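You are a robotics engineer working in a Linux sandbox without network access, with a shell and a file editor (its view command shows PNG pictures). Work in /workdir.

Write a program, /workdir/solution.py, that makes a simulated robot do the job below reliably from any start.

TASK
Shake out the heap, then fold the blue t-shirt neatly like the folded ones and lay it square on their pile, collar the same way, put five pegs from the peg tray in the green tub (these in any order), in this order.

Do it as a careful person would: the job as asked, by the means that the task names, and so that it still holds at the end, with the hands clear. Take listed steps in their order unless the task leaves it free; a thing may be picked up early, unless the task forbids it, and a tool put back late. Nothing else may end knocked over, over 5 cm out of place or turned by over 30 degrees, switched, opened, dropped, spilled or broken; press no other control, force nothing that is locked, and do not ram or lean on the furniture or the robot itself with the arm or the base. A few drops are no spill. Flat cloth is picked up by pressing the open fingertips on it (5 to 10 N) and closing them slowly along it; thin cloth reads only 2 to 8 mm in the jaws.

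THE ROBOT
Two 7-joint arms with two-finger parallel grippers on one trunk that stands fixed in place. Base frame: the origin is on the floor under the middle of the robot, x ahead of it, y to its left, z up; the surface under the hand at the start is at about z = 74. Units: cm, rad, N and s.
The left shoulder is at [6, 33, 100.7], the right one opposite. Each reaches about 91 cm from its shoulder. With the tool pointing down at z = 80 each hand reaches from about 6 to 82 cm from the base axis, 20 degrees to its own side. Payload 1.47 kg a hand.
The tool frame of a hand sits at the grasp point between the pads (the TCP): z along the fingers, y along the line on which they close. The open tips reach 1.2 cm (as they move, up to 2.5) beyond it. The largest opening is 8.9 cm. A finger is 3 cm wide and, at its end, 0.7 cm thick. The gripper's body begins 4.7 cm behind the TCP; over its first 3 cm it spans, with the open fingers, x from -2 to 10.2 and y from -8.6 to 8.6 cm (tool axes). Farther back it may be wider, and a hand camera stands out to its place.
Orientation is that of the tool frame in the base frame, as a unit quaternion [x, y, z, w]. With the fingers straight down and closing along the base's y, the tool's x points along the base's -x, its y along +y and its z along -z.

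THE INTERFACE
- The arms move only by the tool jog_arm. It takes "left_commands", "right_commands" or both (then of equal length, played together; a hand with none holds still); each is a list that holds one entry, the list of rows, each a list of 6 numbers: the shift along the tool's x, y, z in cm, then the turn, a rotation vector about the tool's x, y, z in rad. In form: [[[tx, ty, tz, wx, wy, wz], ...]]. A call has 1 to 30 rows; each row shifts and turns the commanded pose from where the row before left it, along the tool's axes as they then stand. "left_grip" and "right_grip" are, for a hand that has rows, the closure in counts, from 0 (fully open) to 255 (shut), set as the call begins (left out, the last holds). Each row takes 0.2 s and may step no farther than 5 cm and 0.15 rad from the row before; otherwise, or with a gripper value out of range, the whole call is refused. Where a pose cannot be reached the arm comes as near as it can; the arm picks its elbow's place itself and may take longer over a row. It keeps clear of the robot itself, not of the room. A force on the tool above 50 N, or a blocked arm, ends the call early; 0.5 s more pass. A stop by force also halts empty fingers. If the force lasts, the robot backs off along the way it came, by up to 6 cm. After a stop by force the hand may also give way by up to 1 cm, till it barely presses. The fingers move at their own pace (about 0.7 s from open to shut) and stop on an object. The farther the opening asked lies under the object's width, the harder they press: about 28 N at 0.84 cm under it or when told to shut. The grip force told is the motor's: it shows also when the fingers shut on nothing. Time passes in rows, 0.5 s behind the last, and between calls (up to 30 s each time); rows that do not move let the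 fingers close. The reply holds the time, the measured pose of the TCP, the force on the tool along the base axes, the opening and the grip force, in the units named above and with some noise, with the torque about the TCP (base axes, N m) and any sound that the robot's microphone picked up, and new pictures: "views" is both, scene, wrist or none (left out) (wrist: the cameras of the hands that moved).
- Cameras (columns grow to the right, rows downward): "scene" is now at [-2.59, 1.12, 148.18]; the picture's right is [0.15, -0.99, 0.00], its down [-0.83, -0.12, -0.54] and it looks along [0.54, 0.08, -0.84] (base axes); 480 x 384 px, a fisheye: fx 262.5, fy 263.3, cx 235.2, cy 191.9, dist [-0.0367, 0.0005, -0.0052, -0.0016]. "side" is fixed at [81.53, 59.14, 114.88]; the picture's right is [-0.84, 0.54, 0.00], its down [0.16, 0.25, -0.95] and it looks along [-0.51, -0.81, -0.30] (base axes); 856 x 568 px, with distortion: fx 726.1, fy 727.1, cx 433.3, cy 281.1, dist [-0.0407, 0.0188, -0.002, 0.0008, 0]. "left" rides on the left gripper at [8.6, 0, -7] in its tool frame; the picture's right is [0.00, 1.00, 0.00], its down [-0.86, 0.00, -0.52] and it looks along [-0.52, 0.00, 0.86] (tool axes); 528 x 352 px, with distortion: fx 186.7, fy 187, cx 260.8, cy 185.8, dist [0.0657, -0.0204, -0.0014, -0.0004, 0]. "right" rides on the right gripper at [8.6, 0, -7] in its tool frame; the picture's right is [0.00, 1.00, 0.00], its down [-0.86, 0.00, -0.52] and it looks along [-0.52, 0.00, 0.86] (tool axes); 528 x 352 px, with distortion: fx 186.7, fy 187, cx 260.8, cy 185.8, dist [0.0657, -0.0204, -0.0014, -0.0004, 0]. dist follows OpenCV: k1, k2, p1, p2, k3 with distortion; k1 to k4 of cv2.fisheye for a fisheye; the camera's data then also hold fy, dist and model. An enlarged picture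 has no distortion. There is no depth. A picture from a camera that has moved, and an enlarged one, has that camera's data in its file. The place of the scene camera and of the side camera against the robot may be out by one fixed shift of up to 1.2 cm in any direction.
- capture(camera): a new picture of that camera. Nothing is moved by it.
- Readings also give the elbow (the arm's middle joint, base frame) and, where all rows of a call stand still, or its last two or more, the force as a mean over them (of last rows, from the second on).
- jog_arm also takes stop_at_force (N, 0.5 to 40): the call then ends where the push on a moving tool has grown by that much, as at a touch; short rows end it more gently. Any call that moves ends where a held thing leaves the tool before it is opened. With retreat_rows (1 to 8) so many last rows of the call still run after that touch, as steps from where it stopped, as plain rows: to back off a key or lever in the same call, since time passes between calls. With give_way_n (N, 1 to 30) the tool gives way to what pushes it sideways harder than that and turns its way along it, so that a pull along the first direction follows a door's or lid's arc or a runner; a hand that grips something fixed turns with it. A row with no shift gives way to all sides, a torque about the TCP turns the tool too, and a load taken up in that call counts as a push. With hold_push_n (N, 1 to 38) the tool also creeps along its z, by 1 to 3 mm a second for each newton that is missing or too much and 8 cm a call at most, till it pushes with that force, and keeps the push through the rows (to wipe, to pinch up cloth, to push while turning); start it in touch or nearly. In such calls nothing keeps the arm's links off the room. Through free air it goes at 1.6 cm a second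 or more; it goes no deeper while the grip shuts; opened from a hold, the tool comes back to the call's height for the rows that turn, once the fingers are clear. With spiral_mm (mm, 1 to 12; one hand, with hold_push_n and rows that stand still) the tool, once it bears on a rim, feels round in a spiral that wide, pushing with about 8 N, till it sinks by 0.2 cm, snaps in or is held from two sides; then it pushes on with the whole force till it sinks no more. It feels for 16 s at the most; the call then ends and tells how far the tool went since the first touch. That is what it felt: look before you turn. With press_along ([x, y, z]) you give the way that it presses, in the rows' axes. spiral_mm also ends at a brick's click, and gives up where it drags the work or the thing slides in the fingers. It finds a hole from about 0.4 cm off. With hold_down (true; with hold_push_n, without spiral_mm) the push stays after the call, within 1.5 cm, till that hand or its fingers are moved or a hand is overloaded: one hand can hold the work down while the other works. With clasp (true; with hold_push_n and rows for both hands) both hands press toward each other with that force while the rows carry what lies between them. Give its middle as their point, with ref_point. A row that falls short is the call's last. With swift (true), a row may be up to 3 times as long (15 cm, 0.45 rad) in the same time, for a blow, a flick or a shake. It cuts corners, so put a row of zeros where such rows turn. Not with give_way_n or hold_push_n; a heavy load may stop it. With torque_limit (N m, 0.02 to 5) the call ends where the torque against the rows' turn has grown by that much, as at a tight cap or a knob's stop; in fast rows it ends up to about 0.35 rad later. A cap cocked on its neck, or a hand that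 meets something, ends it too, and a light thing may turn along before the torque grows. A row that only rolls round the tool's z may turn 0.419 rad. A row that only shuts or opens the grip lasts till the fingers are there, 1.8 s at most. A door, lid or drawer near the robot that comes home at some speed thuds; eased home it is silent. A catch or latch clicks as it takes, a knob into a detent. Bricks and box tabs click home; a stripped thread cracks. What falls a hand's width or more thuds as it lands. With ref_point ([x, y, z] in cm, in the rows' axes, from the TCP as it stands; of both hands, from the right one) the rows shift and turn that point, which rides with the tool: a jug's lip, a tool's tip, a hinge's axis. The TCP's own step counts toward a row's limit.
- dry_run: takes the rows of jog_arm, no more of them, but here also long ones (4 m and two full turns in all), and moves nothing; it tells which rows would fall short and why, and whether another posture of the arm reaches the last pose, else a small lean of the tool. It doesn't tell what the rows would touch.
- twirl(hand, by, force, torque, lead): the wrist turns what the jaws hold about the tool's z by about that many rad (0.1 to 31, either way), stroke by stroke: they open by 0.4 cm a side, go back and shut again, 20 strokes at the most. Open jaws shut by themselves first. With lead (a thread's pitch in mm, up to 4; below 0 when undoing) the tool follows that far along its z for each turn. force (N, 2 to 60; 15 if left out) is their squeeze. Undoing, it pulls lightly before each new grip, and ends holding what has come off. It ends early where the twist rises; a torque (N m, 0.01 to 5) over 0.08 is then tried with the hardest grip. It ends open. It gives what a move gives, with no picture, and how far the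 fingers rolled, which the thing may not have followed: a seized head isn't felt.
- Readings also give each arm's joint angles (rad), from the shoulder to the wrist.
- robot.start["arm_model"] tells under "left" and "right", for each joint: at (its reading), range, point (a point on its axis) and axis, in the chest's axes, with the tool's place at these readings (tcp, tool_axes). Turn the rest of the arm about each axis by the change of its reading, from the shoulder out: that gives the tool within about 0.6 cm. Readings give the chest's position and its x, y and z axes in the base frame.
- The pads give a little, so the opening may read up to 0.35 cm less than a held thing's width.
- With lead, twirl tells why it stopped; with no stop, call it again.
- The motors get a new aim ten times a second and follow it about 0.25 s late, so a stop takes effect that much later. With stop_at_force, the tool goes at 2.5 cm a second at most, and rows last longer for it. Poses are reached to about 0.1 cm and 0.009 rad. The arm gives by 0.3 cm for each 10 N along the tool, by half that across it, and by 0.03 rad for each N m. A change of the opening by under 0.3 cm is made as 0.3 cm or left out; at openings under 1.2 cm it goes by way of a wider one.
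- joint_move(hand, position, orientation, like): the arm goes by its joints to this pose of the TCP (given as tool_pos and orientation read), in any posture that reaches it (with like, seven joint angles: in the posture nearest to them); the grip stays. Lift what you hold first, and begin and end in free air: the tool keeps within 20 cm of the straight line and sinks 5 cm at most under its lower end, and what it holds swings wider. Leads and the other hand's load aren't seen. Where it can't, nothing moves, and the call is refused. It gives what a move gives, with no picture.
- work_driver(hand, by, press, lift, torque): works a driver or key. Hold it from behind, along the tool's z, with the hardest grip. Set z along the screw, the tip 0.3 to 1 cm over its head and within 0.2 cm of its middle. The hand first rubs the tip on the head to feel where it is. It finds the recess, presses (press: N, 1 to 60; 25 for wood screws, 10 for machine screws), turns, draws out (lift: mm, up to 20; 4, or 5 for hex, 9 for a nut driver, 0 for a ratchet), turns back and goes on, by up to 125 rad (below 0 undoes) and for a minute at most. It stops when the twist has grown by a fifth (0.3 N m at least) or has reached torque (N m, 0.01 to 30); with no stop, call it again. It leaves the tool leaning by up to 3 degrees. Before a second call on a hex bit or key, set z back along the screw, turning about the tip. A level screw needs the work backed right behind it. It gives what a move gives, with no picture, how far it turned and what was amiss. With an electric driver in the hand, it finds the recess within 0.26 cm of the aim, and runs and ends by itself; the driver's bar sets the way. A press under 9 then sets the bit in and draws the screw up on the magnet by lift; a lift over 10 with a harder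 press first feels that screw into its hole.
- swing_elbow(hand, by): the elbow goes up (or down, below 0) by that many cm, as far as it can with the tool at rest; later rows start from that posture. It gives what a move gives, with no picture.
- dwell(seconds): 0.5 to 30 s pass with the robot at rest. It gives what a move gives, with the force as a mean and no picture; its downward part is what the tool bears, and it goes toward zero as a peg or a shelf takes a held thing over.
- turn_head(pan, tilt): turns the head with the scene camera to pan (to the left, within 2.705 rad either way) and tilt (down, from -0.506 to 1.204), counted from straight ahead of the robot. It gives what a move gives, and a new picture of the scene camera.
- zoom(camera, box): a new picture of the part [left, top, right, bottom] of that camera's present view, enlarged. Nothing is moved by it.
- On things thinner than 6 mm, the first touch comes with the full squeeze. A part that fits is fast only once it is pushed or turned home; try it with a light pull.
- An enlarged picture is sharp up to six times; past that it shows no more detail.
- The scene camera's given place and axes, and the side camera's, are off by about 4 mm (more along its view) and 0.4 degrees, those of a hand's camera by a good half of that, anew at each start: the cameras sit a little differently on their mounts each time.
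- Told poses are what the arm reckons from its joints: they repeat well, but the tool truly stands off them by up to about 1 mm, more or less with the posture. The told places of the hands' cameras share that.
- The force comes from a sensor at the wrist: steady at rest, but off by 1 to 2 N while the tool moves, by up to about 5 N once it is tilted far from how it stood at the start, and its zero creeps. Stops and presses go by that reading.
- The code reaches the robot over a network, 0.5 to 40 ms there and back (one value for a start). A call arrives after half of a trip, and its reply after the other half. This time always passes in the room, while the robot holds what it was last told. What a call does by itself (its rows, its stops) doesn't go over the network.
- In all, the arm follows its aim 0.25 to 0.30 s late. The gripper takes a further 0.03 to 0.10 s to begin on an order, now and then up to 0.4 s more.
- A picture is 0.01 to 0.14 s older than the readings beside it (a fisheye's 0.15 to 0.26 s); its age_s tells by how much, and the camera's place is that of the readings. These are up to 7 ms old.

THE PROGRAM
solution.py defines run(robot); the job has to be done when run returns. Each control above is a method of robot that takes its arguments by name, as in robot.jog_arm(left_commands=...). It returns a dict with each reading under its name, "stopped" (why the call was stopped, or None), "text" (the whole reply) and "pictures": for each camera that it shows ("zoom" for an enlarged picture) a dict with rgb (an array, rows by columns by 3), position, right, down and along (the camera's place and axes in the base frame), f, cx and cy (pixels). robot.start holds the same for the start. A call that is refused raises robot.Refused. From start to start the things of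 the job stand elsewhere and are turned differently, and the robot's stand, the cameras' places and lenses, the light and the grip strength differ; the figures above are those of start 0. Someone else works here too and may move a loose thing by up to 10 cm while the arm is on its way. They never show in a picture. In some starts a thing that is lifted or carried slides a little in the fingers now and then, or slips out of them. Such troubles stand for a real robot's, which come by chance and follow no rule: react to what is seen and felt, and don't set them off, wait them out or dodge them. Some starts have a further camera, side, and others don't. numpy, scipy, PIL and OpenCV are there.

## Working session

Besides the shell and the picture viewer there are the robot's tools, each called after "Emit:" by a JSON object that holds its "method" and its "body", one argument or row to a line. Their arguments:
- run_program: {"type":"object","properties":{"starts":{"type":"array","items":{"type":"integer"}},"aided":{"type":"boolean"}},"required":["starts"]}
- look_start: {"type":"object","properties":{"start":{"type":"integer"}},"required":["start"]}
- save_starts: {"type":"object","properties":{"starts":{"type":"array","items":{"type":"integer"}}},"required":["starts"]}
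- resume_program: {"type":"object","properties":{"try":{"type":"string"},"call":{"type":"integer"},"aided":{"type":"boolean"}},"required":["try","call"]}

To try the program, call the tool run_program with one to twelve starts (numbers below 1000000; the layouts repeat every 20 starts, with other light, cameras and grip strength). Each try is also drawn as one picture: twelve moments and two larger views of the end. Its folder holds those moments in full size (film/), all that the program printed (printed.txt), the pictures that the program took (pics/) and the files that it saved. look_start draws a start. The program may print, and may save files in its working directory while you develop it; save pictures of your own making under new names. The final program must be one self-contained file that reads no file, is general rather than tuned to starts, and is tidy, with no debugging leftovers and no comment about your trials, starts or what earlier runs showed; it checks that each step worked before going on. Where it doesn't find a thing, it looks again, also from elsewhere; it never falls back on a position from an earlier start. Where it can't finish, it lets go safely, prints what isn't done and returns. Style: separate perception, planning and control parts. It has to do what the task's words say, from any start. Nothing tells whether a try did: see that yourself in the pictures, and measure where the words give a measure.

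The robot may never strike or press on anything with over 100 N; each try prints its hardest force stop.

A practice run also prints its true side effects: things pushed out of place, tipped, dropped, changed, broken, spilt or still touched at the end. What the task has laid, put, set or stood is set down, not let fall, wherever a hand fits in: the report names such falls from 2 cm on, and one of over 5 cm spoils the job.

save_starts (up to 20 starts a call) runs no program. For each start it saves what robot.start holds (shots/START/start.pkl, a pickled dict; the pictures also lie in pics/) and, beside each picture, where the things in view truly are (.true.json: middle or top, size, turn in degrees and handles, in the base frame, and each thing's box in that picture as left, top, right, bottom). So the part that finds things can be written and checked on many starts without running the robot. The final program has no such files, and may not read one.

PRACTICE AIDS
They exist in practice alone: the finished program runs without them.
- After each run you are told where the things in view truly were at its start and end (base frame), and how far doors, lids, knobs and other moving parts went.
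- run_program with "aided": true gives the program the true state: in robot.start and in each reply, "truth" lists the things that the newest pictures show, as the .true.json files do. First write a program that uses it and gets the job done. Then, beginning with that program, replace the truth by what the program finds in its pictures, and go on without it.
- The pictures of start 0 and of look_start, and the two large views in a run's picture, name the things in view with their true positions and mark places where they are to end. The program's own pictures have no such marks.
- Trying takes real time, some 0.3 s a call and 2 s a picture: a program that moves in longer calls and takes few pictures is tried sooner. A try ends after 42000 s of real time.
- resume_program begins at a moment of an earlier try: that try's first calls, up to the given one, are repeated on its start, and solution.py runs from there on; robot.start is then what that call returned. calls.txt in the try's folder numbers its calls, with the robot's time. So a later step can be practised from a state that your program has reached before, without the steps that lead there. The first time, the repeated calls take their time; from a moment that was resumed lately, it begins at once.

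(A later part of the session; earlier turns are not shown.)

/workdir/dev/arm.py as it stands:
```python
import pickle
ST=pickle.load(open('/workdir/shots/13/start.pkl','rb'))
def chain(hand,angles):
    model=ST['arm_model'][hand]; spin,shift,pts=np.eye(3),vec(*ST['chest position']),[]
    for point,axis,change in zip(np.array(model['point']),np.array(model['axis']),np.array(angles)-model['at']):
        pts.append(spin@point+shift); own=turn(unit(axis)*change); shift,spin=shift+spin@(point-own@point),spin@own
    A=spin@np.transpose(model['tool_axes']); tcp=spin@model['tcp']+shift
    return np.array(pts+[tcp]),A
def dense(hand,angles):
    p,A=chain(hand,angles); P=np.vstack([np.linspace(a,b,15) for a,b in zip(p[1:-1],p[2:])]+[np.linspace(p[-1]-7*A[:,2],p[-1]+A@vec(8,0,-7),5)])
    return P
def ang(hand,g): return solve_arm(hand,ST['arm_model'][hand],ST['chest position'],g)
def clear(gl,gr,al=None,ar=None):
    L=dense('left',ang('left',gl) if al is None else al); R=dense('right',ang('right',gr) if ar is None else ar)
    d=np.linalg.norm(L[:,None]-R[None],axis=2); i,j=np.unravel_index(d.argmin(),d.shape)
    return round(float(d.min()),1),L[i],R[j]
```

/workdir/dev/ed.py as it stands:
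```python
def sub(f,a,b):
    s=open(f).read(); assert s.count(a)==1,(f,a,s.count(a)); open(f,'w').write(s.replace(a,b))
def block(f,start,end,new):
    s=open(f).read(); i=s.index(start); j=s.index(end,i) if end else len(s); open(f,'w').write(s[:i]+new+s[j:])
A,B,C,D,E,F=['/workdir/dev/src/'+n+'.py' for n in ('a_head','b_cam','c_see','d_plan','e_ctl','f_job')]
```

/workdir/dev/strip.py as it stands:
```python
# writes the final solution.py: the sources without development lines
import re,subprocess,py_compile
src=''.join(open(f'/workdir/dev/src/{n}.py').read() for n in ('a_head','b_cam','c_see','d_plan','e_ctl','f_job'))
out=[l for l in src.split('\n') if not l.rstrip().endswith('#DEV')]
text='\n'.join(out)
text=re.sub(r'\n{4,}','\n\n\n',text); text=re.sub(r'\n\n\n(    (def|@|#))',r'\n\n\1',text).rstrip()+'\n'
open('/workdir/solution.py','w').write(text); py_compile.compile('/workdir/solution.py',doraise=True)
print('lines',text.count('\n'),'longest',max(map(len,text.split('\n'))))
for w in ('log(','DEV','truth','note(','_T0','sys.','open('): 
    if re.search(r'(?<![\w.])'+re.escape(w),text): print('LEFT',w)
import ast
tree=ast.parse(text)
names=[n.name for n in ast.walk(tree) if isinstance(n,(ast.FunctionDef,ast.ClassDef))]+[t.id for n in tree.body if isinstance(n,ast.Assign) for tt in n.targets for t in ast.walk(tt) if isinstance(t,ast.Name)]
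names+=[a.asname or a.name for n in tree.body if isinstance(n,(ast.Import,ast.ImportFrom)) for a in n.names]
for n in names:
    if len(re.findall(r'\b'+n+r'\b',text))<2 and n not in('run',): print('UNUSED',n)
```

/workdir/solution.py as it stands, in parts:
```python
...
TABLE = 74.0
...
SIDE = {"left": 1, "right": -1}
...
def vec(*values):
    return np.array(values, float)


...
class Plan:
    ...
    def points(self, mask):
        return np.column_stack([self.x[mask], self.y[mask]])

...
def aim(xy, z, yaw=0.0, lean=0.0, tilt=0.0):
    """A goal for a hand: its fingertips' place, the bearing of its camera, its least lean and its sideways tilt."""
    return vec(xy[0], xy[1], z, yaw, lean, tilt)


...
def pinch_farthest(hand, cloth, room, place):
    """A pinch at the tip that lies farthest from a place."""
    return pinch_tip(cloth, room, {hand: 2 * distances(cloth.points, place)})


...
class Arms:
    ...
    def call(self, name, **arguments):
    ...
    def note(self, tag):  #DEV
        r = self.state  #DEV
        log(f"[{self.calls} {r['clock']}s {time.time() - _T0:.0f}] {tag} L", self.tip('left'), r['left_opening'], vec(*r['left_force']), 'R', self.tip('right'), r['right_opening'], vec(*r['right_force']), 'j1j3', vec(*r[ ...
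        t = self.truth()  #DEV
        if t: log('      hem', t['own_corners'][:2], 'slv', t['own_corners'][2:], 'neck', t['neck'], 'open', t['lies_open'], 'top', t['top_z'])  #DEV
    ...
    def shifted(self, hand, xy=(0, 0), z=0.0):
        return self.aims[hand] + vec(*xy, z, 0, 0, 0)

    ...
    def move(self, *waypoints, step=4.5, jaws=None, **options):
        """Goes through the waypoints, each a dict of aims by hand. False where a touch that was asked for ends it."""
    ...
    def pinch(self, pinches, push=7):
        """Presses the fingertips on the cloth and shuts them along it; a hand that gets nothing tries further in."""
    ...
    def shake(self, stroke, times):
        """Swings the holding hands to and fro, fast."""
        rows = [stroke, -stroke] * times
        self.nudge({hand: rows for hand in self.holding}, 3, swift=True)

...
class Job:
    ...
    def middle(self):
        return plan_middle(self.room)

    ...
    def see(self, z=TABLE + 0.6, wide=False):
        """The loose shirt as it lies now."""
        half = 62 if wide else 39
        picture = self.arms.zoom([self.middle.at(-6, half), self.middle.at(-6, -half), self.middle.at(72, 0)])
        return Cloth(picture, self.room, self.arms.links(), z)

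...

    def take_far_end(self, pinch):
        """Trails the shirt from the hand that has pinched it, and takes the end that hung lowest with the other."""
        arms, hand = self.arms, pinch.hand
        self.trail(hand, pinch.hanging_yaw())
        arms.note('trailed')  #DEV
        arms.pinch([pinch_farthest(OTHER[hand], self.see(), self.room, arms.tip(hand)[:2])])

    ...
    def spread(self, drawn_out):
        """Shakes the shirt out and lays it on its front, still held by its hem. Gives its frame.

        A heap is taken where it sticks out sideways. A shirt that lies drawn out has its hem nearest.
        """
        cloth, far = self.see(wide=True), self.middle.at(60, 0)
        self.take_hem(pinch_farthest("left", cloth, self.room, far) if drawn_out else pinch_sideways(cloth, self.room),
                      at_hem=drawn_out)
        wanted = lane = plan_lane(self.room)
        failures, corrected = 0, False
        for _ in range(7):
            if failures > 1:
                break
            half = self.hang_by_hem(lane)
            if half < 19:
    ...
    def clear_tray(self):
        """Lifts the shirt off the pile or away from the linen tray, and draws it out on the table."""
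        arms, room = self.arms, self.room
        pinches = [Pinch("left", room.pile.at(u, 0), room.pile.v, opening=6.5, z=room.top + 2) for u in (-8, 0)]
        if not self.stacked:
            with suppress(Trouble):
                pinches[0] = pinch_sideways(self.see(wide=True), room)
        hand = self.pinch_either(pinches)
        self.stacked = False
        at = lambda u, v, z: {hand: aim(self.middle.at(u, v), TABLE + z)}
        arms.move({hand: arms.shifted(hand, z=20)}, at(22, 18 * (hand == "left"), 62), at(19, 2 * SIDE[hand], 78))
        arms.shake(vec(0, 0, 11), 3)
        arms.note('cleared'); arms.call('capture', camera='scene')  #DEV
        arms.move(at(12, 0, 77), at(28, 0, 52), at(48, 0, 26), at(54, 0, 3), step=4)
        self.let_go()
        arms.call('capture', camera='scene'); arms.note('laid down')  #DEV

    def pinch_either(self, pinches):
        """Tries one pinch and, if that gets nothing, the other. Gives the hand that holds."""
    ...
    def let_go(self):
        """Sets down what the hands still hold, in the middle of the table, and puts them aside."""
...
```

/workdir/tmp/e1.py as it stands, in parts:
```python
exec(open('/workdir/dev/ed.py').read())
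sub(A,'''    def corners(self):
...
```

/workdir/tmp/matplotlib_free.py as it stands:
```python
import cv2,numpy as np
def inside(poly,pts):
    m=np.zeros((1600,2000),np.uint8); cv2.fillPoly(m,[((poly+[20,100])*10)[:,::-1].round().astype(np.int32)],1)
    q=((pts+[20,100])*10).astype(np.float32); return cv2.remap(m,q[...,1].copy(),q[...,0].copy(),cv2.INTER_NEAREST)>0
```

View /workdir/tmp/a.png

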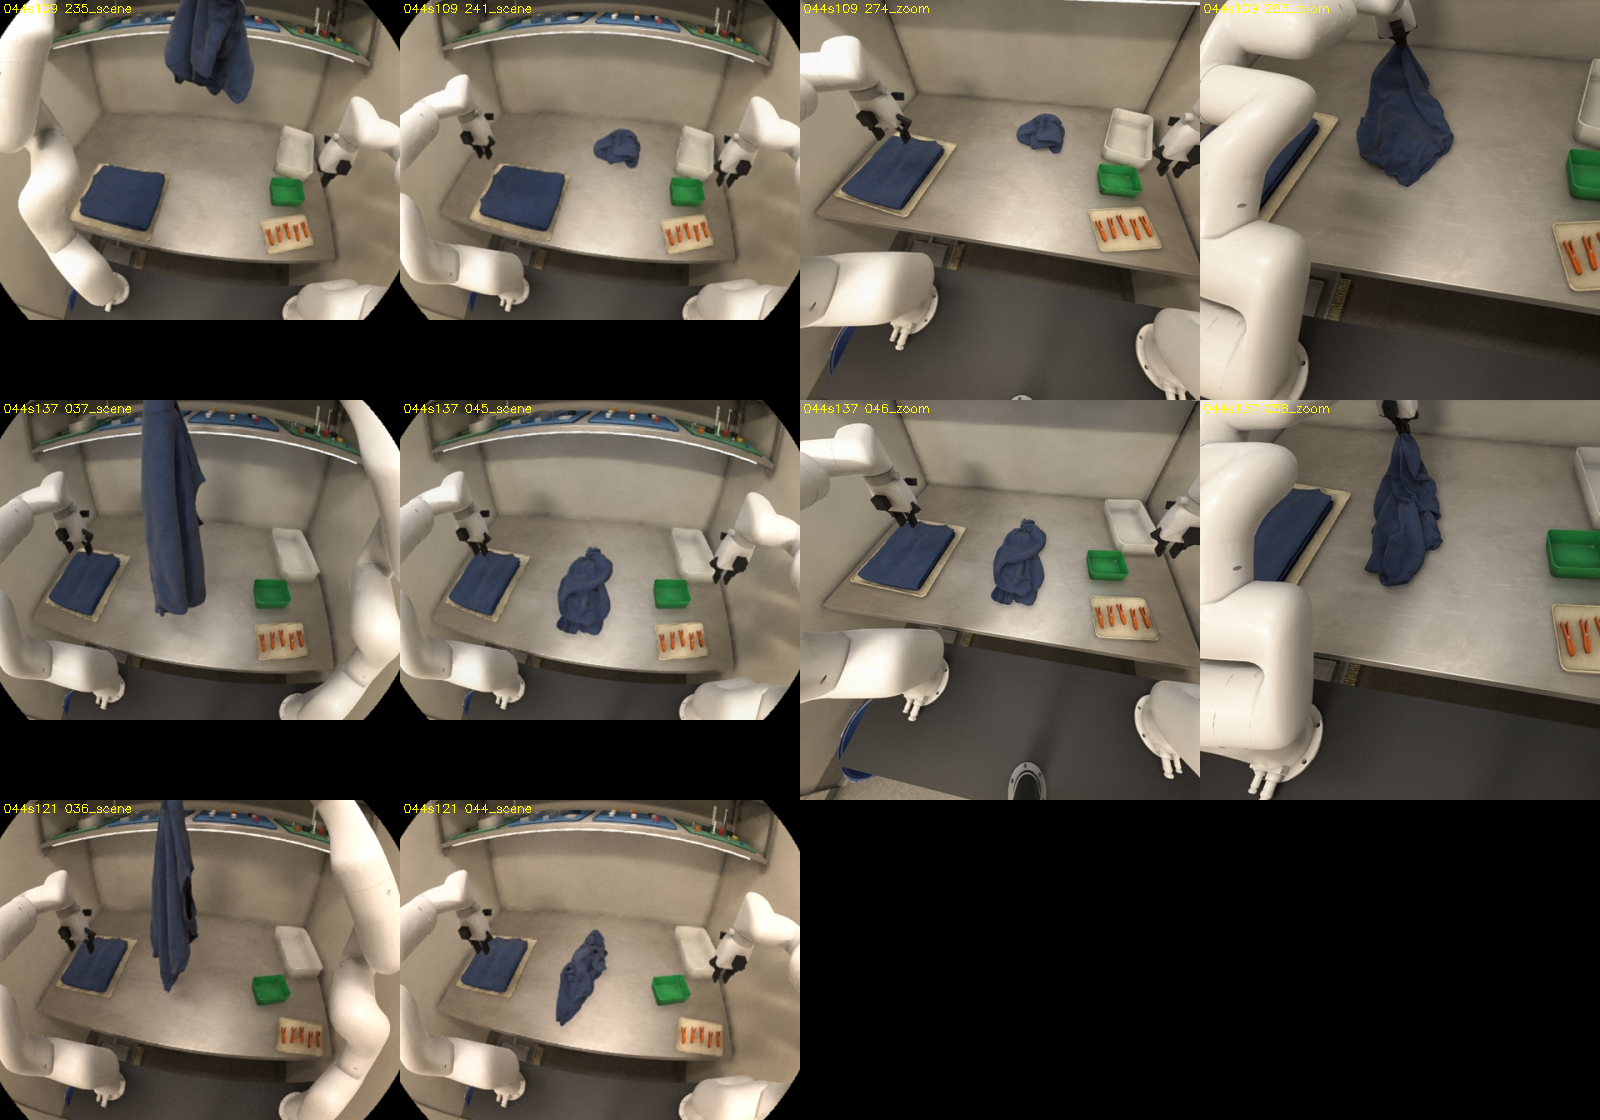

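```bash
cd /workdir; cat > tmp/e9.py <<'EOF'
exec(open('/workdir/dev/ed.py').read())
sub(F, '''        hand = self.pinch_either(pinches)
        self.stacked = False
        at = lambda u, v, z: {hand: aim(self.middle.at(u, v), TABLE + z)}
        arms.move({hand: arms.shifted(hand, z=20)}, at(22, 18 * (hand == "left"), 62), at(19, 2 * SIDE[hand], 78))
        arms.shake(vec(0, 0, 11), 3)
        arms.note('cleared'); arms.call('capture', camera='scene')  #DEV
        arms.move(at(12, 0, 77), at(28, 0, 52), at(48, 0, 26), at(54, 0, 3), step=4)
        self.let_go()
        arms.call('capture', camera='scene'); arms.note('laid down')  #DEV
''', '''        hand = self.pinch_either(pinches)
        self.stacked = False
        self.draw_out(hand)
''')
sub(F, '''        """Lifts the shirt off the pile or away from the linen tray, and draws it out on the table."""
        arms, room = self.arms, self.room
''', '''        """Lifts the shirt off the pile or away from the linen tray, and draws it out on the table."""
        room = self.room
''')
sub(F, '''    def take_far_end(self, pinch):
''', '''    def draw_out(self, hand):
        """Shakes the shirt from one hand, lays it down at full length and lets go."""
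        arms = self.arms
        at = lambda u, v, z: {hand: aim(self.middle.at(u, v), TABLE + z)}
        arms.move({hand: arms.shifted(hand, z=20)}, at(22, 18 * (hand == "left"), 62), at(19, 2 * SIDE[hand], 78))
        arms.shake(vec(0, 0, 11), 3)
        arms.note('cleared'); arms.call('capture', camera='scene')  #DEV
        arms.move(at(12, 0, 77), at(27, 0, 52), at(43, 0, 26), at(54, 0, 3), step=4)
        self.let_go()
        arms.call('capture', camera='scene'); arms.note('laid down')  #DEV

    def take_far_end(self, pinch):
''')
sub(F, '''        A heap is taken where it sticks out sideways. A shirt that lies drawn out has its hem nearest.
        """
        cloth, far = self.see(wide=True), self.middle.at(60, 0)
''', '''        A heap is taken where it sticks out sideways. A shirt that lies drawn out has its hem nearest, unless it
        is still doubled and so lies short.
        """
        cloth, far = self.see(wide=True), self.middle.at(60, 0)
        if drawn_out and np.ptp(cloth.points[:, 0]) < 40:
            self.arms.pinch([pinch_farthest("left", cloth, self.room, far)])
            self.draw_out("left")
            cloth = self.see(wide=True)
''')
EOF
python3 tmp/e9.py; python3 dev/strip.py; python3 tmp/fake_final.py 2>&1 | tail -15; wc -l solution.py; cat tmp/fake_final.py | head -40
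```

```text
lines 1783 longest 127
   FAKE peg off [-0.03370379 -0.00019373]
   FAKE peg off [0.00450078 0.00069039]
   FAKE peg off [-0.0300931   0.00178419]
   FAKE peg off [-0.0075729  -0.00290388]
   FAKE peg off [-0.03078505  0.00619338]
rows 430.1 tray <__main__.Box object at 0x7f7445a78850>
1783 solution.py
import json
# kinematic fake robot with painted pictures: only to catch typos / logic slips
import sys,pickle,os,inspect
os.chdir('/workdir/tmp'); sys.path.append('/workdir/tmp')
exec(open('/workdir/solution.py').read())
from matplotlib_free import inside
HP=[(1.8, 0), (1.4, 4.5), (-0.3, 7.1), (2.0, 8.6), (6.3, 21), (14,29), (26, 26.7), (26.5, 23.3),(68, 23.3)]
PATTERN=resample(np.array([(u, -v) for u, v in HP] + HP[:0:-1]), 0.7)
class Fake:
    class Refused(Exception): pass
    def __init__(s,n):
        s.start=pickle.load(open(f'/workdir/shots/{n}/start.pkl','rb')); s.st={k:v for k,v in s.start.items() if k not in('pictures','truth')}
        s.P={h:[vec(*s.st[h+'_tool_pos']),Rotation.from_quat(s.st[h+'_orientation']).as_matrix()] for h in SIDE}
        s.pile=Box((52,60),0.05,(34,27)); s.tray=Box((52,60),0.05,(39,34)); s.pt=Box((38,-28),0.1,(15,21)); s.tub=Box((56,-26),0.1,(12,15))
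        s.pegs=[Box(s.pt.at(0,8-4*i),0.1,(7.4,1.6)) for i in range(5)]
        s.cloth=Box((50,5),0.3,(26,22)).corners(); s.rows=0; s.lays=0; s.shirt=None; s.stacked=False
    def stack(s): return [f.function for f in inspect.stack()]
    def reply(s,pics={},stopped=None):
        for h in SIDE:
            s.st[h+'_tool_pos']=s.P[h][0].tolist(); s.st[h+'_orientation']=Rotation.from_matrix(s.P[h][1]).as_quat().tolist()
            s.st[h+'_elbow']=[5,45*SIDE[h],125]
        sp=norm(s.tip('left')-s.tip('right')); ac=unit(s.tip('left')-s.tip('right')); S=s.stack()
        lim=43.5 if 'hang_by_hem' in S else 64 if 'stretch' in S else 60 if 'shake_open' in S else 41
        f=max(0,sp-lim)*0.8; s.st['left_force']=(-ac*f).tolist(); s.st['right_force']=(ac*f).tolist()
        s.st['clock']=round(s.st['clock'],1)
        return dict(s.st,pictures=pics,stopped=stopped,text='')
    def tip(s,h): return s.P[h][0]+TIP*s.P[h][1][:,2]
    def jog_arm(s,**a):
        S=s.stack(); stopped=None; n=set()
        assert set(a)<= {'left_commands','right_commands','left_grip','right_grip','stop_at_force','hold_push_n','press_along','swift','views'},a
        json.dumps(a)
        for h in SIDE:
            if h+'_grip' in a:
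                assert h+'_commands' in a,('grip without rows',h); g=a[h+'_grip']; assert 0<=g<=255
                o=float(np.interp(g,[0,100,120,140,245,255],[8.87,5.4,4.75,4,0.1,0]))
                if o<1:
                    o=1.56 if 'move_peg' in S else 0.5 if 'slide_tray' in S else 0 if 'survey' in S else 0.5
                    if 'move_peg' in S: s.pegs.sort(key=lambda p:norm(p.origin-s.tip(h)[:2])); print('   FAKE peg off',s.pegs[0].local(s.tip(h)[:2])); s.pegs.pop(0)
                s.st[h+'_opening']=o
            if h+'_commands' in a:
```

```bash
cd /workdir; grep -n "^# ---" solution.py; sed -n '/^# -* cameras\|^# -* perception/,/^# -* planning/p' solution.py | head -460
```

```text
26:# ---------------------------------------------------------------- geometry
141:# -------------------------------------------------------------- perception
577:# ---------------------------------------------------------------- planning
878:# ----------------------------------------------------------------- control
1110:# --------------------------------------------------------------------- job
# -------------------------------------------------------------- perception

class Picture:
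    """A picture together with the geometry of the camera that took it."""

    def __init__(self, data, mount_error=np.zeros(6)):
        self.data, self.rgb = data, data["rgb"]
        self.place = np.array(data["position"], float) + mount_error[:3]
        self.axes = np.array([data["right"], data["down"], data["along"]], float) @ turn(mount_error[3:]).T
        self.focal = vec(data["f"], data.get("fy", data["f"]))
        self.centre = vec(data["cx"], data["cy"])
        self.dist = np.array(data.get("dist", [0] * 5), float)
        self.fisheye = data.get("model") == "fisheye"

    def project(self, points):
        c = (np.asarray(points, float) - self.place) @ self.axes.T
        k = self.dist
        if self.fisheye:
            r = np.hypot(c[..., 0], c[..., 1]) + 1e-9
            angle = np.arctan2(r, c[..., 2])
            gain = angle * np.polyval([k[3], k[2], k[1], k[0], 1], angle ** 2) / r
            x, y = c[..., 0] * gain, c[..., 1] * gain
        else:
            depth = np.maximum(c[..., 2], 1e-3)
            x, y = c[..., 0] / depth, c[..., 1] / depth
            r2 = np.minimum(x * x + y * y, 3.5)
            gain = np.polyval([k[4], k[1], k[0], 1], r2)
            x, y = (x * gain + 2 * k[2] * x * y + k[3] * (r2 + 2 * x * x),
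                    y * gain + 2 * k[3] * x * y + k[2] * (r2 + 2 * y * y))
        return np.stack([x, y], -1) * self.focal + self.centre

    def cast(self, points, z):
        """Where the lines of sight through these points reach a height."""
        rays = points - self.place
        return (self.place + rays * (z - self.place[2]) / rays[:, 2:])[:, :2]

    def hidden(self, points, rods):
        """Which of these points lie behind one of the rods."""
        rays = points - self.place
        rays /= np.linalg.norm(rays, axis=1, keepdims=True)
        behind = np.zeros(len(points), bool)
        for start, end, radius in rods:
            for ball in np.linspace(start, end, 12) - self.place:
                behind |= np.linalg.norm(np.cross(rays, ball), axis=1) < radius
        return behind

    def sample(self, points):
        """The colours seen at a grid of points, black where they are out of view."""
        uv = self.project(points).astype(np.float32)
        return cv2.remap(self.rgb, uv[..., 0], uv[..., 1], cv2.INTER_LINEAR)


class Plan:
    """A picture redrawn as seen from straight above, for things at one height."""

    def __init__(self, picture, z, box, cell=0.2):
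        self.x0, x1, self.y0, y1 = box
        self.cell = cell
        self.x, self.y = np.meshgrid(np.arange(self.x0, x1, cell), np.arange(self.y0, y1, cell), indexing="ij")
        self.rgb = picture.sample(np.stack([self.x, self.y, np.full_like(self.x, z)], -1))

    def points(self, mask):
        return np.column_stack([self.x[mask], self.y[mask]])

    def cells(self, points):
        return ((points - [self.x0, self.y0]) / self.cell)[..., ::-1].astype(np.float32)

    def values(self, image, points):
        cells = self.cells(points)
        flat = cells.reshape(-1, cells.shape[-2], 2)
        return cv2.remap(image, flat, None, cv2.INTER_LINEAR, borderMode=cv2.BORDER_REPLICATE).reshape(cells.shape[:-1])

    def cover(self, points, margin):
        """The mask of the hull of these points, grown by a margin."""
        hull = cv2.convexHull(self.cells(points).round().astype(np.int32))
        mask = cv2.fillConvexPoly(np.zeros(self.x.shape, np.uint8), hull, 1)
        return cv2.polylines(mask, [hull], True, 1, 1 + int(2 * margin / self.cell)) > 0

    def patches(self, mask, least):
        """The connected parts of a mask that have so many square cm, the largest first."""
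        count, labels, stats, _ = cv2.connectedComponentsWithStats(mask.astype(np.uint8))
        order = 1 + np.argsort(-stats[1:count, cv2.CC_STAT_AREA])
        return [labels == i for i in order if stats[i, cv2.CC_STAT_AREA] * self.cell ** 2 >= least]

    def outline(self, mask, step=0.5):
        """The outer edge of a patch, anticlockwise."""
        contours = cv2.findContours(mask.astype(np.uint8), cv2.RETR_EXTERNAL, cv2.CHAIN_APPROX_NONE)[0]
        edge = max(contours, key=len)[:, 0, ::-1] * self.cell + [self.x0, self.y0]
        if cv2.contourArea(edge.astype(np.float32), oriented=True) < 0:
            edge = edge[::-1]
        return resample(gaussian_filter1d(edge, 1.5, axis=0, mode="wrap"), step)


def tint(rgb, channel, against, blur=0.8):
    """How much one colour channel outweighs another, whatever the brightness and the picture's colour cast."""
    smooth = cv2.GaussianBlur(rgb.astype(np.float32), (0, 0), blur)
    ratio = np.log((smooth[..., channel] + 8) / (smooth[..., against] + 8))
    lit = (smooth.max(2) > 40) & (smooth.max(2) < 245)
    if lit.sum() < 50:
        return np.zeros_like(ratio)
    bright = lit & (smooth.mean(2) >= np.percentile(smooth.mean(2)[lit], 85))
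    return np.where(smooth.max(2) > 12, ratio - np.median(ratio[bright]), 0)


def blue_mask(rgb):
    return (tint(rgb, 2, 0) > 0.25) & (tint(rgb, 2, 1) > 0.1) & (rgb[..., 0] < 200)


def green_mask(rgb):
    return (tint(rgb, 1, 0) > 0.25) & (tint(rgb, 1, 2) > 0.08)


def orange_mask(rgb):
    return (tint(rgb, 0, 1) > 0.16) & (tint(rgb, 0, 2) > 0.35) & (rgb[..., 0] > 50)


def window(point, reach):
    return point[0] - reach, point[0] + reach, point[1] - reach, point[1] + reach


WHOLE_TABLE = (20, 105, -72, 88)
TRAY_RIM, TUB_RIM, PEG_LEVEL = TABLE + 1.2, TABLE + 6, TABLE + 1.8

HALF_WIDTH = 23.3


class Room:
    """What stands on the table."""

    def __init__(self, edge, pile, top, tray, peg_tray, tub, pegs=0):
        self.edge, self.pile, self.top, self.tray = edge, pile, top, tray
        self.peg_tray, self.tub, self.pegs = peg_tray, tub, pegs

    def put_tray(self, frame):
        """Notes a new place of the linen tray, with the pile on it."""
        self.pile, self.tray = (box.moved(self.tray, frame) for box in (self.pile, self.tray))

    def clearance(self, points):
        """How far these points are from the trays, the tub and the table's edge."""
        gaps = [box.gap(points) for box in (self.tray, self.peg_tray, self.tub)]
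        return np.min(gaps + [points[..., 0] - self.edge], 0)

    def free_strip(self):
        """From which y to which the table is free."""
        return max(box.corners()[:, 1].max() for box in (self.peg_tray, self.tub)), self.tray.corners()[:, 1].min()


def find_table_edge(picture, y):
    """The x at which the bright table top ends toward the robot."""
    plan = Plan(picture, TABLE, (10, 40, y - 20, y + 20))
    light = np.log(plan.rgb.mean(2) + 10)
    rise = gaussian_filter1d(np.median(np.gradient(light, axis=0), axis=1), 1.5)
    peak = (rise >= np.roll(rise, 1)) & (rise >= np.roll(rise, -1)) & (rise > 0.35 * rise.max())
    return float(plan.x[peak, 0].max())


def find_pile(picture, top, box=WHOLE_TABLE):
    """The rectangle of the largest blue thing that fills one, with its outline."""
    plan = Plan(picture, top, box, 0.25)
    for patch in plan.patches(blue_mask(plan.rgb), 500):
        outline = plan.outline(patch)
        pile = Box.around(outline).lengthwise()
        if cv2.contourArea(outline.astype(np.float32)) > 0.78 * pile.size.prod():
            pile.outline = outline
            return pile
    return None


def find_tub(picture, box=WHOLE_TABLE):
    """The green tub's rim, with u across its narrow way."""
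    plan = Plan(picture, TUB_RIM, box, 0.25)
    for patch in plan.patches(green_mask(plan.rgb), 60):
        tub = Box.around(plan.points(patch))
        if tub.size[0] > tub.size[1]:
            tub = Box(tub.origin, wrap(tub.yaw + np.pi / 2, np.pi), tub.size[::-1])
        if tub.size[1] < 26:
            return tub
    return None


def find_pegs(picture, box=WHOLE_TABLE, cell=0.2):
    """The orange pegs, with u along each."""
    plan = Plan(picture, PEG_LEVEL, box, cell)
    mask = cv2.morphologyEx(orange_mask(plan.rgb).astype(np.uint8), cv2.MORPH_CLOSE, np.ones((3, 3), np.uint8))
    pegs = []
    for patch in plan.patches(mask, 3):
        points = plan.points(patch)
        along = np.linalg.svd(points - points.mean(0), full_matrices=False)[2][0]
        peg = Box.aligned(points, wrap(bearing(along), np.pi))
        if 4.5 < peg.size[0] < 11 and peg.size[1] < 5:
            pegs.append(peg)
    return pegs


def fit_tray(picture, guess, reach, turns, rims=((0, 0), (0, 1), (1, 0), (1, 1))):
    """A cream tray near a guess, by the step in yellowness at these rims, each given by its axis and its end."""
    plan = Plan(picture, TRAY_RIM, window(guess.origin, norm(guess.size) / 2 + reach + 1))
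    yellow = tint(plan.rgb, 1, 2)
    yellow = np.where(blue_mask(plan.rgb) | orange_mask(plan.rgb) | green_mask(plan.rgb), np.nan, yellow)
    shifts, along = np.arange(-reach, reach, 0.1)[:, None], np.linspace(-0.35, 0.35, 40)[None]
    best = -np.inf, guess
    for yaw in guess.yaw + np.arange(-turns, turns + 0.001, 0.01):
        frame, total, limits = Frame(guess.origin, yaw), 0, np.outer(guess.size / 2, [-1, 1])
        for axis, end in rims:
            out = (guess.size[axis] / 2 + shifts) * (2 * end - 1)
            line = np.broadcast_arrays(out, along * guess.size[1 - axis])
            rows = plan.values(yellow, frame.at(*(line[::-1] if axis else line)))
            step = np.nan_to_num(np.clip(rows[:-6] - rows[6:], -0.06, 0.06)).mean(1)
            total += step.max()
            moved = end if (axis, 1 - end) in rims else [0, 1]
            limits[axis, moved] += out[np.argmax(gaussian_filter1d(step, 2)) + 3, 0] - limits[axis, end]
        if total > best[0]:
            best = total, Box(frame.at(*limits.mean(1)), yaw, np.ptp(limits, axis=1))
    return best[1]


def find_linen_tray(picture, pile):
    return fit_tray(picture, Box(pile.origin, pile.yaw, pile.size + [2, 5.5]), 2.5, 0.05, ((1, 0), (1, 1)))


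def find_rim(picture, tray, side):
    """The linen tray, set right by one of its long rims."""
    return fit_tray(picture, tray, 2.2, 0.09, ((1, int(side > 0)),))


def find_peg_tray(picture, pegs):
    row = Box.around(np.vstack([peg.corners() for peg in pegs]))
    return fit_tray(picture, Box(row.origin, row.yaw, row.size + [6, 3]), 2.5, 0.12)


def outline_shift(picture, seen, true):
    """How far a thing's outline is seen off its true place, by the edges that face away from the camera."""
    outward = normals(true, 3)
    away = np.sum(outward * (true - picture.place[:2]), axis=1) > 0.15 * distances(true, picture.place[:2])
    true, outward, tree, shift = true[away], outward[away], cKDTree(seen), np.zeros(2)
    for tolerance in (4, 3, 2, 1, 0.7, 0.5):
        misfit = np.sum((seen[tree.query(true + shift)[1]] - true - shift) * outward, axis=1)
        near = np.abs(misfit) < tolerance
        shift += np.linalg.lstsq(outward[near], misfit[near], rcond=None)[0]
    return shift


def find_mount_error(picture, seen, true):
    """The least shift and turn of the head camera that bring places seen with it onto their true ones."""
    pixels = picture.project(seen)

    def misfit(error):
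        off = Picture(picture.data, error).project(true) - pixels
        return np.r_[off.ravel() / 0.5, error[:3] / 0.8, error[3:] / 0.005]

    return least_squares(misfit, np.zeros(6), x_scale=[1] * 3 + [0.01] * 3).x


class Cloth:
    """The outline of the loose shirt, without the stretches where an arm or the pile hides it."""

    def __init__(self, picture, room, rods, z=TABLE + 0.6):
        plan = Plan(picture, z, (room.edge - 12, 105, -50, 80), 0.25)
        corners = room.pile.corners()
        pile = np.vstack([picture.cast(at_height(corners, level), z) for level in (TABLE, room.top)])
        parts = plan.patches(blue_mask(plan.rgb) & ~plan.cover(pile, 0.9), 20)
        outlines = [plan.outline(part) for part in parts if plan.points(part)[:, 0].max() > room.edge + 3]
        if not outlines:
            raise Trouble("the shirt is not in sight")
        self.all, self.all_outward = np.vstack(outlines), np.vstack([normals(outline, 4) for outline in outlines])
        cut = plan.cover(pile, 1.6) | (cv2.erode(plan.rgb.max(2), np.ones((7, 7))) == 0)
        self.sure = ~picture.hidden(at_height(self.all, z), rods) & (plan.values(np.float32(cut), self.all) < 0.5)
        if self.sure.sum() < 20:
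            raise Trouble("the shirt is hidden")
        self.points, self.outward = self.all[self.sure], self.all_outward[self.sure]
        self.sharp_bend, self.bend, self.broad_bend = (
            np.hstack([bends(outline, span) for outline in outlines])[self.sure] for span in (3, 6, 34))
        self.middle = plan.points(parts[0]).mean(0)

    def tip(self, direction, near=None, within=5.0):
        """The point that stands out farthest in a direction, or None."""
        points = self.points if near is None else self.points[distances(self.points, near) < within]
        return points[np.argmax(points @ direction)] if len(points) else None

    def pointing(self, tip):
        """The direction in which the cloth points at a tip."""
        return unit(tip - self.all[distances(self.all, tip) < 4].mean(0))

    def reach(self, frame, axis, sign, at, band=1.0):
        """How far the cloth reaches along one axis of a frame, at a place on the other; nan where it isn't seen."""
        local = frame.local(self.points)
        found = sign * local[np.abs(local[:, 1 - axis] - at) < band, axis]
        return float(found.max()) if len(found) else np.nan


def find_hem(cloth, held):
    """The hem's corners, by hand, if the shirt lies before the holding hands with a long, straight end. Else None."""
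    free = cloth.points[cloth.points[:, 0] < held[0] - 12]
    if not len(free):
        return None
    corners = {hand: free[np.argmax(free @ [-1, 0.9 * side])] for hand, side in SIDE.items()}
    across = corners["left"] - corners["right"]
    width, depth = norm(across), held[0] - max(corner[0] for corner in corners.values())
    if not 34 < width < 51 or depth < 25 or abs(bearing(across) - QUARTER) > 0.28:
        return None
    end = Frame(corners["right"], bearing(leftward(across)))
    bulge = [cloth.reach(end, 0, 1, -v) for v in np.linspace(2, width - 2, 15)]
    return corners if -1.5 < np.nanmin(bulge) and np.nanmax(bulge) < 4.8 else None


def hem_side(cloth, held):
    """The hand that has a corner of the hem, if that shows: the shirt spreads wider on the other side. Else None."""
    x, y = (cloth.points - held).T
    if not all(cloth.reach(Frame(held, 0), 0, -1, v, 1.5) > 24 for v in (-8, 8)):
        return None
    to_left = y[x < -11].max() + y[x < -11].min()
    return None if abs(to_left) < 6 else "right" if to_left > 0 else "left"


def hung_by_sleeve(cloth, held, hand):
    """Whether a hand has the tip of a sleeve rather than the neck, by how deep the shirt hung on its side."""
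    return cloth.reach(Frame(held, 0), 0, -1, 8 * SIDE[hand], 1.5) > 26.7


def find_collar(cloth, frame, within):
    """The point midway between the neck's two corners, near a frame's origin. Else None."""
    sharp = (cloth.sharp_bend > 0.5) & (distances(cloth.points, frame.origin) < within + 8)
    corners = list(zip(cloth.points[sharp], cloth.sharp_bend[sharp]))
    best = 0, None
    for (left, one), (right, other) in permutations(corners, 2):
        neck = Frame((left + right) / 2, bearing(left - right) - QUARTER)
        if 12 < norm(left - right) < 16 and abs(wrap(neck.yaw - frame.yaw)) < 0.35 \
                and norm(neck.origin - frame.origin) < within and one + other > best[0] \
                and all(-3.5 < cloth.reach(neck, 0, -1, v) < 0.3 for v in (-2.5, 2.5)):
            best = one + other, neck.origin
    return best[1]


def find_body(cloth, lane):
    """The frame of a shirt whose upper part lies flat along a lane, by its neck and its sides. Else None."""
    collar = find_collar(cloth, lane, 11)
    if collar is None:
        return None
    frame = Frame(collar, lane.yaw)
    left, right = (cloth.reach(frame, 1, side, 35, 3) for side in (1, -1))
    left = left if left > 0 else 2 * HALF_WIDTH - right
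    body = Frame(collar, bearing(frame.at(35, (left - right) / 2) - collar))
    folded_in = any(0 < cloth.reach(body, 1, side, 15, 6) < 24 for side in (1, -1))
    return body if 43.5 < left + right < 51 and not folded_in and abs(body.yaw - lane.yaw) < 0.2 else None


def find_edge(cloth, frame, axis, sign, places):
    """A straight edge of the folded shirt: how far it lies along an axis at 0 on the other, and its slope. Else None."""
    reach = np.array([cloth.reach(frame, axis, sign, at, 0.5) for at in places])
    seen = reach > (25 if axis == 0 else 5)
    if seen.sum() < 6:
        return None
    slope, offset = theilslopes(reach[seen], places[seen], method="joint")[:2]
    return offset, slope


def find_folded(cloth, guess, across):
    """The frame of a shirt that is folded to its length, by its collar and by the given stretch of its far crease.

    What is hidden is taken from the guess.
    """
    collar = find_collar(cloth, guess, 5)
    frame = Frame(guess.origin if collar is None else collar, guess.yaw)
    crease = find_edge(cloth, frame, 0, 1, np.arange(*across))
    return Frame(frame.origin, frame.yaw - (np.clip(crease[1], -0.2, 0.2) if crease else 0))


def fit_outline(cloth, frame, pattern):
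    """Moves a frame until a piece of outline that is given in it lies on the cloth's. Gives it, and how well they fit."""
    tree, pivot = cKDTree(cloth.points), pattern.mean(0)
    for tolerance in np.geomspace(2, 0.7, 8):
        points, centre = frame.at(*pattern.T), frame.at(*pivot)
        gap, nearest = tree.query(points)
        outward, near = cloth.outward[nearest], gap < tolerance
        misfit = np.sum((cloth.points[nearest] - points) * outward, axis=1)[near]
        lever = np.sum((points - centre)[:, ::-1] * [-1, 1] * outward, axis=1)
        effect = np.column_stack([outward, lever / 15])[near]
        step = np.linalg.solve(effect.T @ effect + 2 * np.eye(3), effect.T @ misfit)
        turned = Frame(centre + step[:2], frame.yaw + step[2] / 15)
        frame = Frame(turned.at(*-pivot), turned.yaw)
    return frame, int(near.sum())


def track(cloth, guess, pattern):
    """The shirt's frame near a guess, by its collar and a piece of its outline that was seen before."""
    collar = find_collar(cloth, guess, 7)
    start, within = (guess, 3.5) if collar is None else (Frame(collar, guess.yaw), 2.2)
    fits = [fit_outline(cloth, Frame(start.origin, start.yaw + angle), pattern) for angle in (0, -0.07, 0.07)]
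    fits = [fit for fit in fits if norm(fit[0].origin - start.origin) < within]
    return max([(start, 18)] + fits, key=lambda fit: fit[1])[0]


def find_packet(cloth, guess):
    """The rectangle of the folded shirt, with u along its right edge from the collar to the crease. Else None."""
    edge = find_edge(cloth, guess, 1, -1, np.arange(8.0, 32))
    if not edge:
        return None
    frame = Frame(guess.at(0, -edge[0]), guess.yaw - edge[1])
    near = -np.nanmean([cloth.reach(frame, 0, -1, v, 3.5) for v in (4, 17.5)])
    far = np.nanmedian([cloth.reach(frame, 0, 1, v) for v in range(7, 20, 2)])
    width = np.nanmedian([cloth.reach(frame, 1, 1, u) for u in range(8, 32, 2)])
    return None if np.isnan(near + far + width) else Box(frame.at((near + far) / 2, width / 2), frame.yaw, (far - near, width))


def find_overhang(picture, pile, z, end):
    """How far the cloth reaches beyond the sides and one end of the pile, in that half of it."""
    stack = find_pile(picture, z, window(pile.origin, 32))
    if not stack:
        return np.inf
    local = pile.local(stack.outline)
    half = local[end * local[:, 0] > 0]
    return float((np.abs(half) - pile.size / 2).max())


def find_height(pictures, pile, top):
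    """How high the stack's plain half stands above the pile, by the levels at which two pictures of it agree."""
    u, v = np.meshgrid(np.arange(-17, 3, 0.125), np.arange(-9, 9, 0.125), indexing="ij")
    blur = lambda image, cells: cv2.GaussianBlur(image, (0, 0), cells)
    heights, agreement = np.arange(0, 9, 0.15), []
    for height in heights:
        seen = [picture.sample(at_height(pile.at(u, v), top + height)).astype(np.float32) for picture in pictures]
        one, other = (blur(light, 1.5) - blur(light, 6) for light in np.log(np.mean(seen, -1) + 5))
        agreement.append(blur(one * other, 14) / np.sqrt(blur(one ** 2, 14) * blur(other ** 2, 14) + 1e-12))
    return float(np.percentile(heights[np.argmax(agreement, 0)][np.abs(u + 7) < 6], 75))


def find_scoop(picture, collar, z, within):
    """The seam of a neck that is cut deep, as at a shirt's front: how clearly it shows, and its lowest point."""
    plan = Plan(picture, z, window(collar.at(6, 0), 15 + within), 0.1)
    light = np.log(plan.rgb.mean(2).astype(np.float32) + 5)
    seams = np.clip(cv2.GaussianBlur(light, (0, 0), 4.5) - cv2.GaussianBlur(light, (0, 0), 1.2), -0.05, 0.05)
    depth, middle, bend, v = np.meshgrid(np.arange(5.5, 11, 0.1), np.arange(-within, within + 0.1, 0.5),
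                                         np.arange(0.05, 0.13, 0.01), np.linspace(-6, 6, 40), indexing="ij")
    contrast = plan.values(seams, collar.at(depth - bend * v ** 2, middle + v)).mean(-1)
    best = np.unravel_index(np.argmax(contrast), contrast.shape)
    return float(contrast[best]), vec(depth[best][0], middle[best][0])
# ---------------------------------------------------------------- planning
```

```bash
cd /workdir; sed -n '/^# -* control/,/^# -* job/p' solution.py
```

```text
# ----------------------------------------------------------------- control

class Arms:
    """Moves the hands by aims for their fingertips, and takes pictures."""

    def __init__(self, robot):
        self.robot, self.state = robot, robot.start
        self.aims = {hand: aim(self.tip(hand), self.tip(hand)[2]) for hand in SIDE}
        self.holding = set()
        self.view, self.mount_error = None, np.zeros(6)

    def call(self, name, **arguments):
        try:
            reply = getattr(self.robot, name)(**arguments)
        except self.robot.Refused as refusal:
            raise Trouble(f"the robot refused a call: {refusal}") from refusal
        if "left_tool_pos" in reply:
            self.state = reply
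        return reply

    def pose(self, hand):
        return vec(*self.state[hand + "_tool_pos"]), Rotation.from_quat(self.state[hand + "_orientation"]).as_matrix()

    def tip(self, hand):
        position, axes = self.pose(hand)
        return position + TIP * axes[:, 2]

    def span(self):
        return norm(self.tip("left") - self.tip("right"))

    def opening(self, hand):
        return self.state[hand + "_opening"]

    def tension(self):
        """How hard the hands pull on each other, both together."""
        across = unit(self.tip("left") - self.tip("right"))
        return float((vec(*self.state["right_force"]) - vec(*self.state["left_force"])) @ across)

    def links(self):
        """Both arms as thick rods: their ends and their radius."""
        rods = []
        for hand in SIDE:
            position, axes = self.pose(hand)
            elbow, flange = vec(*self.state[hand + "_elbow"]), position - 24.7 * axes[:, 2]
            wrist = flange - 7.6 * unit(np.cross(axes[:, 2], np.cross(flange - elbow, axes[:, 2])))
            rods += [(SHOULDER[hand], elbow, 8), (elbow, wrist, 8), (flange, position - 8 * axes[:, 2], 6),
                     (position - 8 * axes[:, 2], position + TIP * axes[:, 2], 3.5),
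                     (position - 7 * axes[:, 2], position + axes @ vec(9, 0, -7), 3.5)]
        return rods

    def shifted(self, hand, xy=(0, 0), z=0.0):
        return self.aims[hand] + vec(*xy, z, 0, 0, 0)

    def lift(self, hands):
        """Raises these hands above all that stands on the table."""
        low = {hand: self.shifted(hand, z=TABLE + 14 - self.aims[hand][2]) for hand in hands
               if self.tip(hand)[2] < TABLE + 12}
        if low:
            self.move(low)

    def take_posture(self, goals):
        """Brings empty hands to their aims by the joints, which also sets the elbows up again."""
        self.lift(goals)
        waiting = sorted(goals, key=lambda hand: SIDE[hand] * (self.aims[hand][1] - goals[hand][1]))
        for hand in waiting * 2:
            if hand in waiting and self._joint_move(hand, goals[hand]):
                waiting.remove(hand)
        if waiting:
            self.move({hand: goals[hand] for hand in waiting})

    def _joint_move(self, hand, goal):
        position, axes = tool_pose(hand, goal)
        like = solve_arm(hand, self.robot.start["arm_model"][hand], self.state["chest position"], goal)
        try:
            reply = self.call("joint_move", hand=hand, position=position.tolist(), like=like.tolist(),
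                              orientation=Rotation.from_matrix(axes).as_quat().tolist())
        except Trouble:
            return False
        if norm(self.tip(hand) - goal[:3]) > 2:
            self.aims[hand][:3] = self.tip(hand)
            raise Trouble("an arm was stopped on its way: " + str(reply["stopped"]))
        self.aims[hand] = goal.copy()
        return True

    def park(self, hands=SIDE):
        """Puts empty hands aside, out of the head's view of the table."""
        self.take_posture({hand: PARK[hand] for hand in hands if norm(self.tip(hand) - PARK[hand][:3]) > 1})

    def _path(self, waypoints, hands, step, twist):
        """Row by row: the leg of the way, and for each moving hand its position, its axes and its aim."""
        now = {hand: np.r_[self.tip(hand), self.aims[hand][3:]] for hand in hands}
        slack = {hand: rotvec(self.pose(hand)[1] @ tool_pose(hand, now[hand])[1].T) for hand in hands}
        rows = [{hand: self.pose(hand) + (now[hand],) for hand in hands}]
        for leg, waypoint in enumerate(waypoints):
            goal = {hand: waypoint.get(hand, now[hand]) for hand in hands}
            count = max(1, int(np.ceil(max(norm((goal[hand] - now[hand])[:3]) for hand in hands) / step)),
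                        int(max(abs(goal[hand][3] - now[hand][3]) for hand in hands) / 0.8))
            for share in np.arange(1, count + 1) / count:
                start, end = rows[-1], {}
                for hand in hands:
                    target = now[hand] + (goal[hand] - now[hand]) * share
                    axes = turn(slack[hand] * (1 - share)) @ tool_pose(hand, target)[1]
                    end[hand] = target[:3] - TIP * axes[:, 2], rotvec(start[hand][1].T @ axes), target
                parts = max(max(norm(end[hand][1]), norm(end[hand][0] - start[hand][0]) / 35) for hand in hands)
                for part in np.linspace(0, 1, 1 + max(1, int(np.ceil(parts / twist))))[1:]:
                    rows.append({hand: (start[hand][0] + (end[hand][0] - start[hand][0]) * part,
                                        start[hand][1] @ turn(end[hand][1] * part), end[hand][2]) for hand in hands})
                    rows[-1]["leg"] = leg
            now, slack = goal, {hand: np.zeros(3) for hand in hands}
        return rows[1:]

    def move(self, *waypoints, step=4.5, jaws=None, **options):
        """Goes through the waypoints, each a dict of aims by hand. False where a touch that was asked for ends it."""
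        hands = [hand for hand in SIDE if any(hand in waypoint for waypoint in waypoints)]
        for hand, opening in (jaws or {}).items():
            options[hand + "_grip"] = closure(opening)
        for _ in range(4):
            row = self._play(self._path(waypoints, hands, step, 0.4 if options.get("swift") else 0.135), hands, options)
            if row is None:
                return True
            if self.state["stopped"]:
                if "stop_at_force" in options:
                    return False
                if "blocked" not in self.state["stopped"]:
                    raise Trouble("a hand was stopped on its way: " + self.state["stopped"])
            waypoints = waypoints[row["leg"]:]
            self._ease(hands)
        raise Trouble("a place was out of reach")

    def _ease(self, hands):
        """Draws arms that can't go on back a little, and raises elbows that have sunk."""
        self.call("jog_arm", **{hand + "_commands": [[[0, 0, -0.7, 0, 0, 0]] * 2] for hand in hands})
        for hand in hands:
            if abs(self.state[hand + "_joint angles"][2]) > 0.6:
                with suppress(Trouble):
                    self.call("swing_elbow", hand=hand, by=15)

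    def _play(self, rows, hands, options):
        """Sends the rows. If they end early, gives the one at which that happened."""
        for first in range(0, len(rows), 30):
            batch, arguments = rows[first:first + 30], dict(options)
            for hand in hands:
                poses = [self.pose(hand)] + [row[hand][:2] for row in batch]
                steps = [np.r_[axes.T @ (there - here), rotvec(axes.T @ next_axes)]
                         for (here, axes), (there, next_axes) in zip(poses, poses[1:])]
                if first and len(steps) < 30 and not options.get("swift"):
                    steps = [steps[0] / 2] * 2 + steps[1:]
                most = vec(14.9, 0.44) if options.get("swift") else vec(4.99, 0.149)
                steps = [step / max(1, norm(step[:3]) / most[0], norm(step[3:]) / most[1]) for step in steps]
                arguments[hand + "_commands"] = [[step.tolist() for step in steps]]
            stopped = self.call("jog_arm", **arguments)["stopped"]
            off = [max(norm(self.pose(hand)[0] - row[hand][0]) for hand in hands) for row in batch]
            ended = bool(stopped) or off[-1] > 1.5
            row = batch[np.argmin(off)] if ended else batch[-1]
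            self.aims.update({hand: row[hand][2] for hand in hands})
            if ended:
                return row
        return None

    def nudge(self, shifts, rest=2, **options):
        """Shifts hands without turning them, by the rows given in base axes, and lets them come to rest."""
        for hand, rows in shifts.items():
            options[hand + "_commands"] = [[[*(self.pose(hand)[1].T @ row), 0, 0, 0] for row in rows] + [[0] * 6] * rest]
        stopped = self.call("jog_arm", **options)["stopped"]
        for hand in shifts:
            self.aims[hand] = np.r_[self.tip(hand), self.aims[hand][3:]]
        if stopped:
            raise Trouble("a hand was stopped on its way: " + stopped)

    def still(self, hands, rows=1, jaws=None, **options):
        """Rows without motion, to work the jaws or to press."""
        for hand in hands:
            options[hand + "_commands"] = [[[0] * 6] * rows]
            if jaws is not None:
                options[hand + "_grip"] = closure(jaws)
        self.call("jog_arm", **options)

    def pinch(self, pinches, push=7):
        """Presses the fingertips on the cloth and shuts them along it; a hand that gets nothing tries further in."""
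        self.take_posture({pinch.hand: pinch.aim + vec(0, 0, 15 - 4 * pinch.lean, 0, 0, 0) for pinch in pinches})
        for inset in (0, 0.8, 2.4):
            near = {pinch.hand: pinch.aim + vec(*-inset * pinch.outward, 1.2 + 1.6 * np.sin(pinch.lean), 0, 0, 0)
                    for pinch in pinches}
            self.move({hand: goal + vec(0, 0, 4, 0, 0, 0) for hand, goal in near.items()}, near,
                      jaws={pinch.hand: pinch.opening for pinch in pinches})
            down = unit(-sum(self.pose(hand)[1][2] for hand in near)).tolist()
            self.still(near, 6, hold_push_n=push, press_along=down)
            self.still(near, 6, jaws=0, hold_push_n=push, press_along=down)
            self.holding |= {hand for hand in near if self.opening(hand) > 0.1}
            pinches = [pinch for pinch in pinches if pinch.hand not in self.holding]
            if not pinches:
                return
            self.still([pinch.hand for pinch in pinches], jaws=2)
        raise Trouble("the fingers did not get hold of the cloth")

    def release(self, hands, away=None, opening=2.4):
        """Opens the jaws and slides them off the cloth."""
        hands = list(hands)
        self.still(hands, jaws=opening)
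        self.holding -= set(hands)
        if away is not None:
            self.move({hand: self.shifted(hand, away[hand], 0.5) for hand in hands}, step=1.5)

    def tighten(self, enough, stride, widest=80):
        """Moves the hands apart until the cloth between them pulls that much harder."""
        across = unit(self.tip("left") - self.tip("right"))
        self.still(SIDE, 3)
        slack, pull = self.tension(), 0.0
        while pull < enough and self.span() < widest:
            step = np.interp(pull, [0.2 * enough, 0.7 * enough], [stride, 1.2])
            self.nudge({hand: [side * across * step / 2] for hand, side in SIDE.items()})
            pull = self.tension() - slack

    def shake(self, stroke, times):
        """Swings the holding hands to and fro, fast."""
        rows = [stroke, -stroke] * times
        self.nudge({hand: rows for hand in self.holding}, 3, swift=True)

    def look(self):
        self.view = Picture(self.call("turn_head", pan=0.15, tilt=0.8)["pictures"]["scene"])

    def capture(self, hand):
        return Picture(self.call("capture", camera=hand)["pictures"][hand])

    def zoom(self, points):
        """An enlarged picture from the head that holds these points of the table."""
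        pixels, size = self.view.project(at_height(np.array(points, float), TABLE)), self.view.rgb.shape[1::-1]
        box = np.r_[np.clip(pixels.min(0), 0, size), np.clip(pixels.max(0), 0, size)]
        reply = self.call("zoom", camera="scene", box=[int(side) for side in box])
        return Picture(reply["pictures"]["zoom"], self.mount_error)


# --------------------------------------------------------------------- job
```

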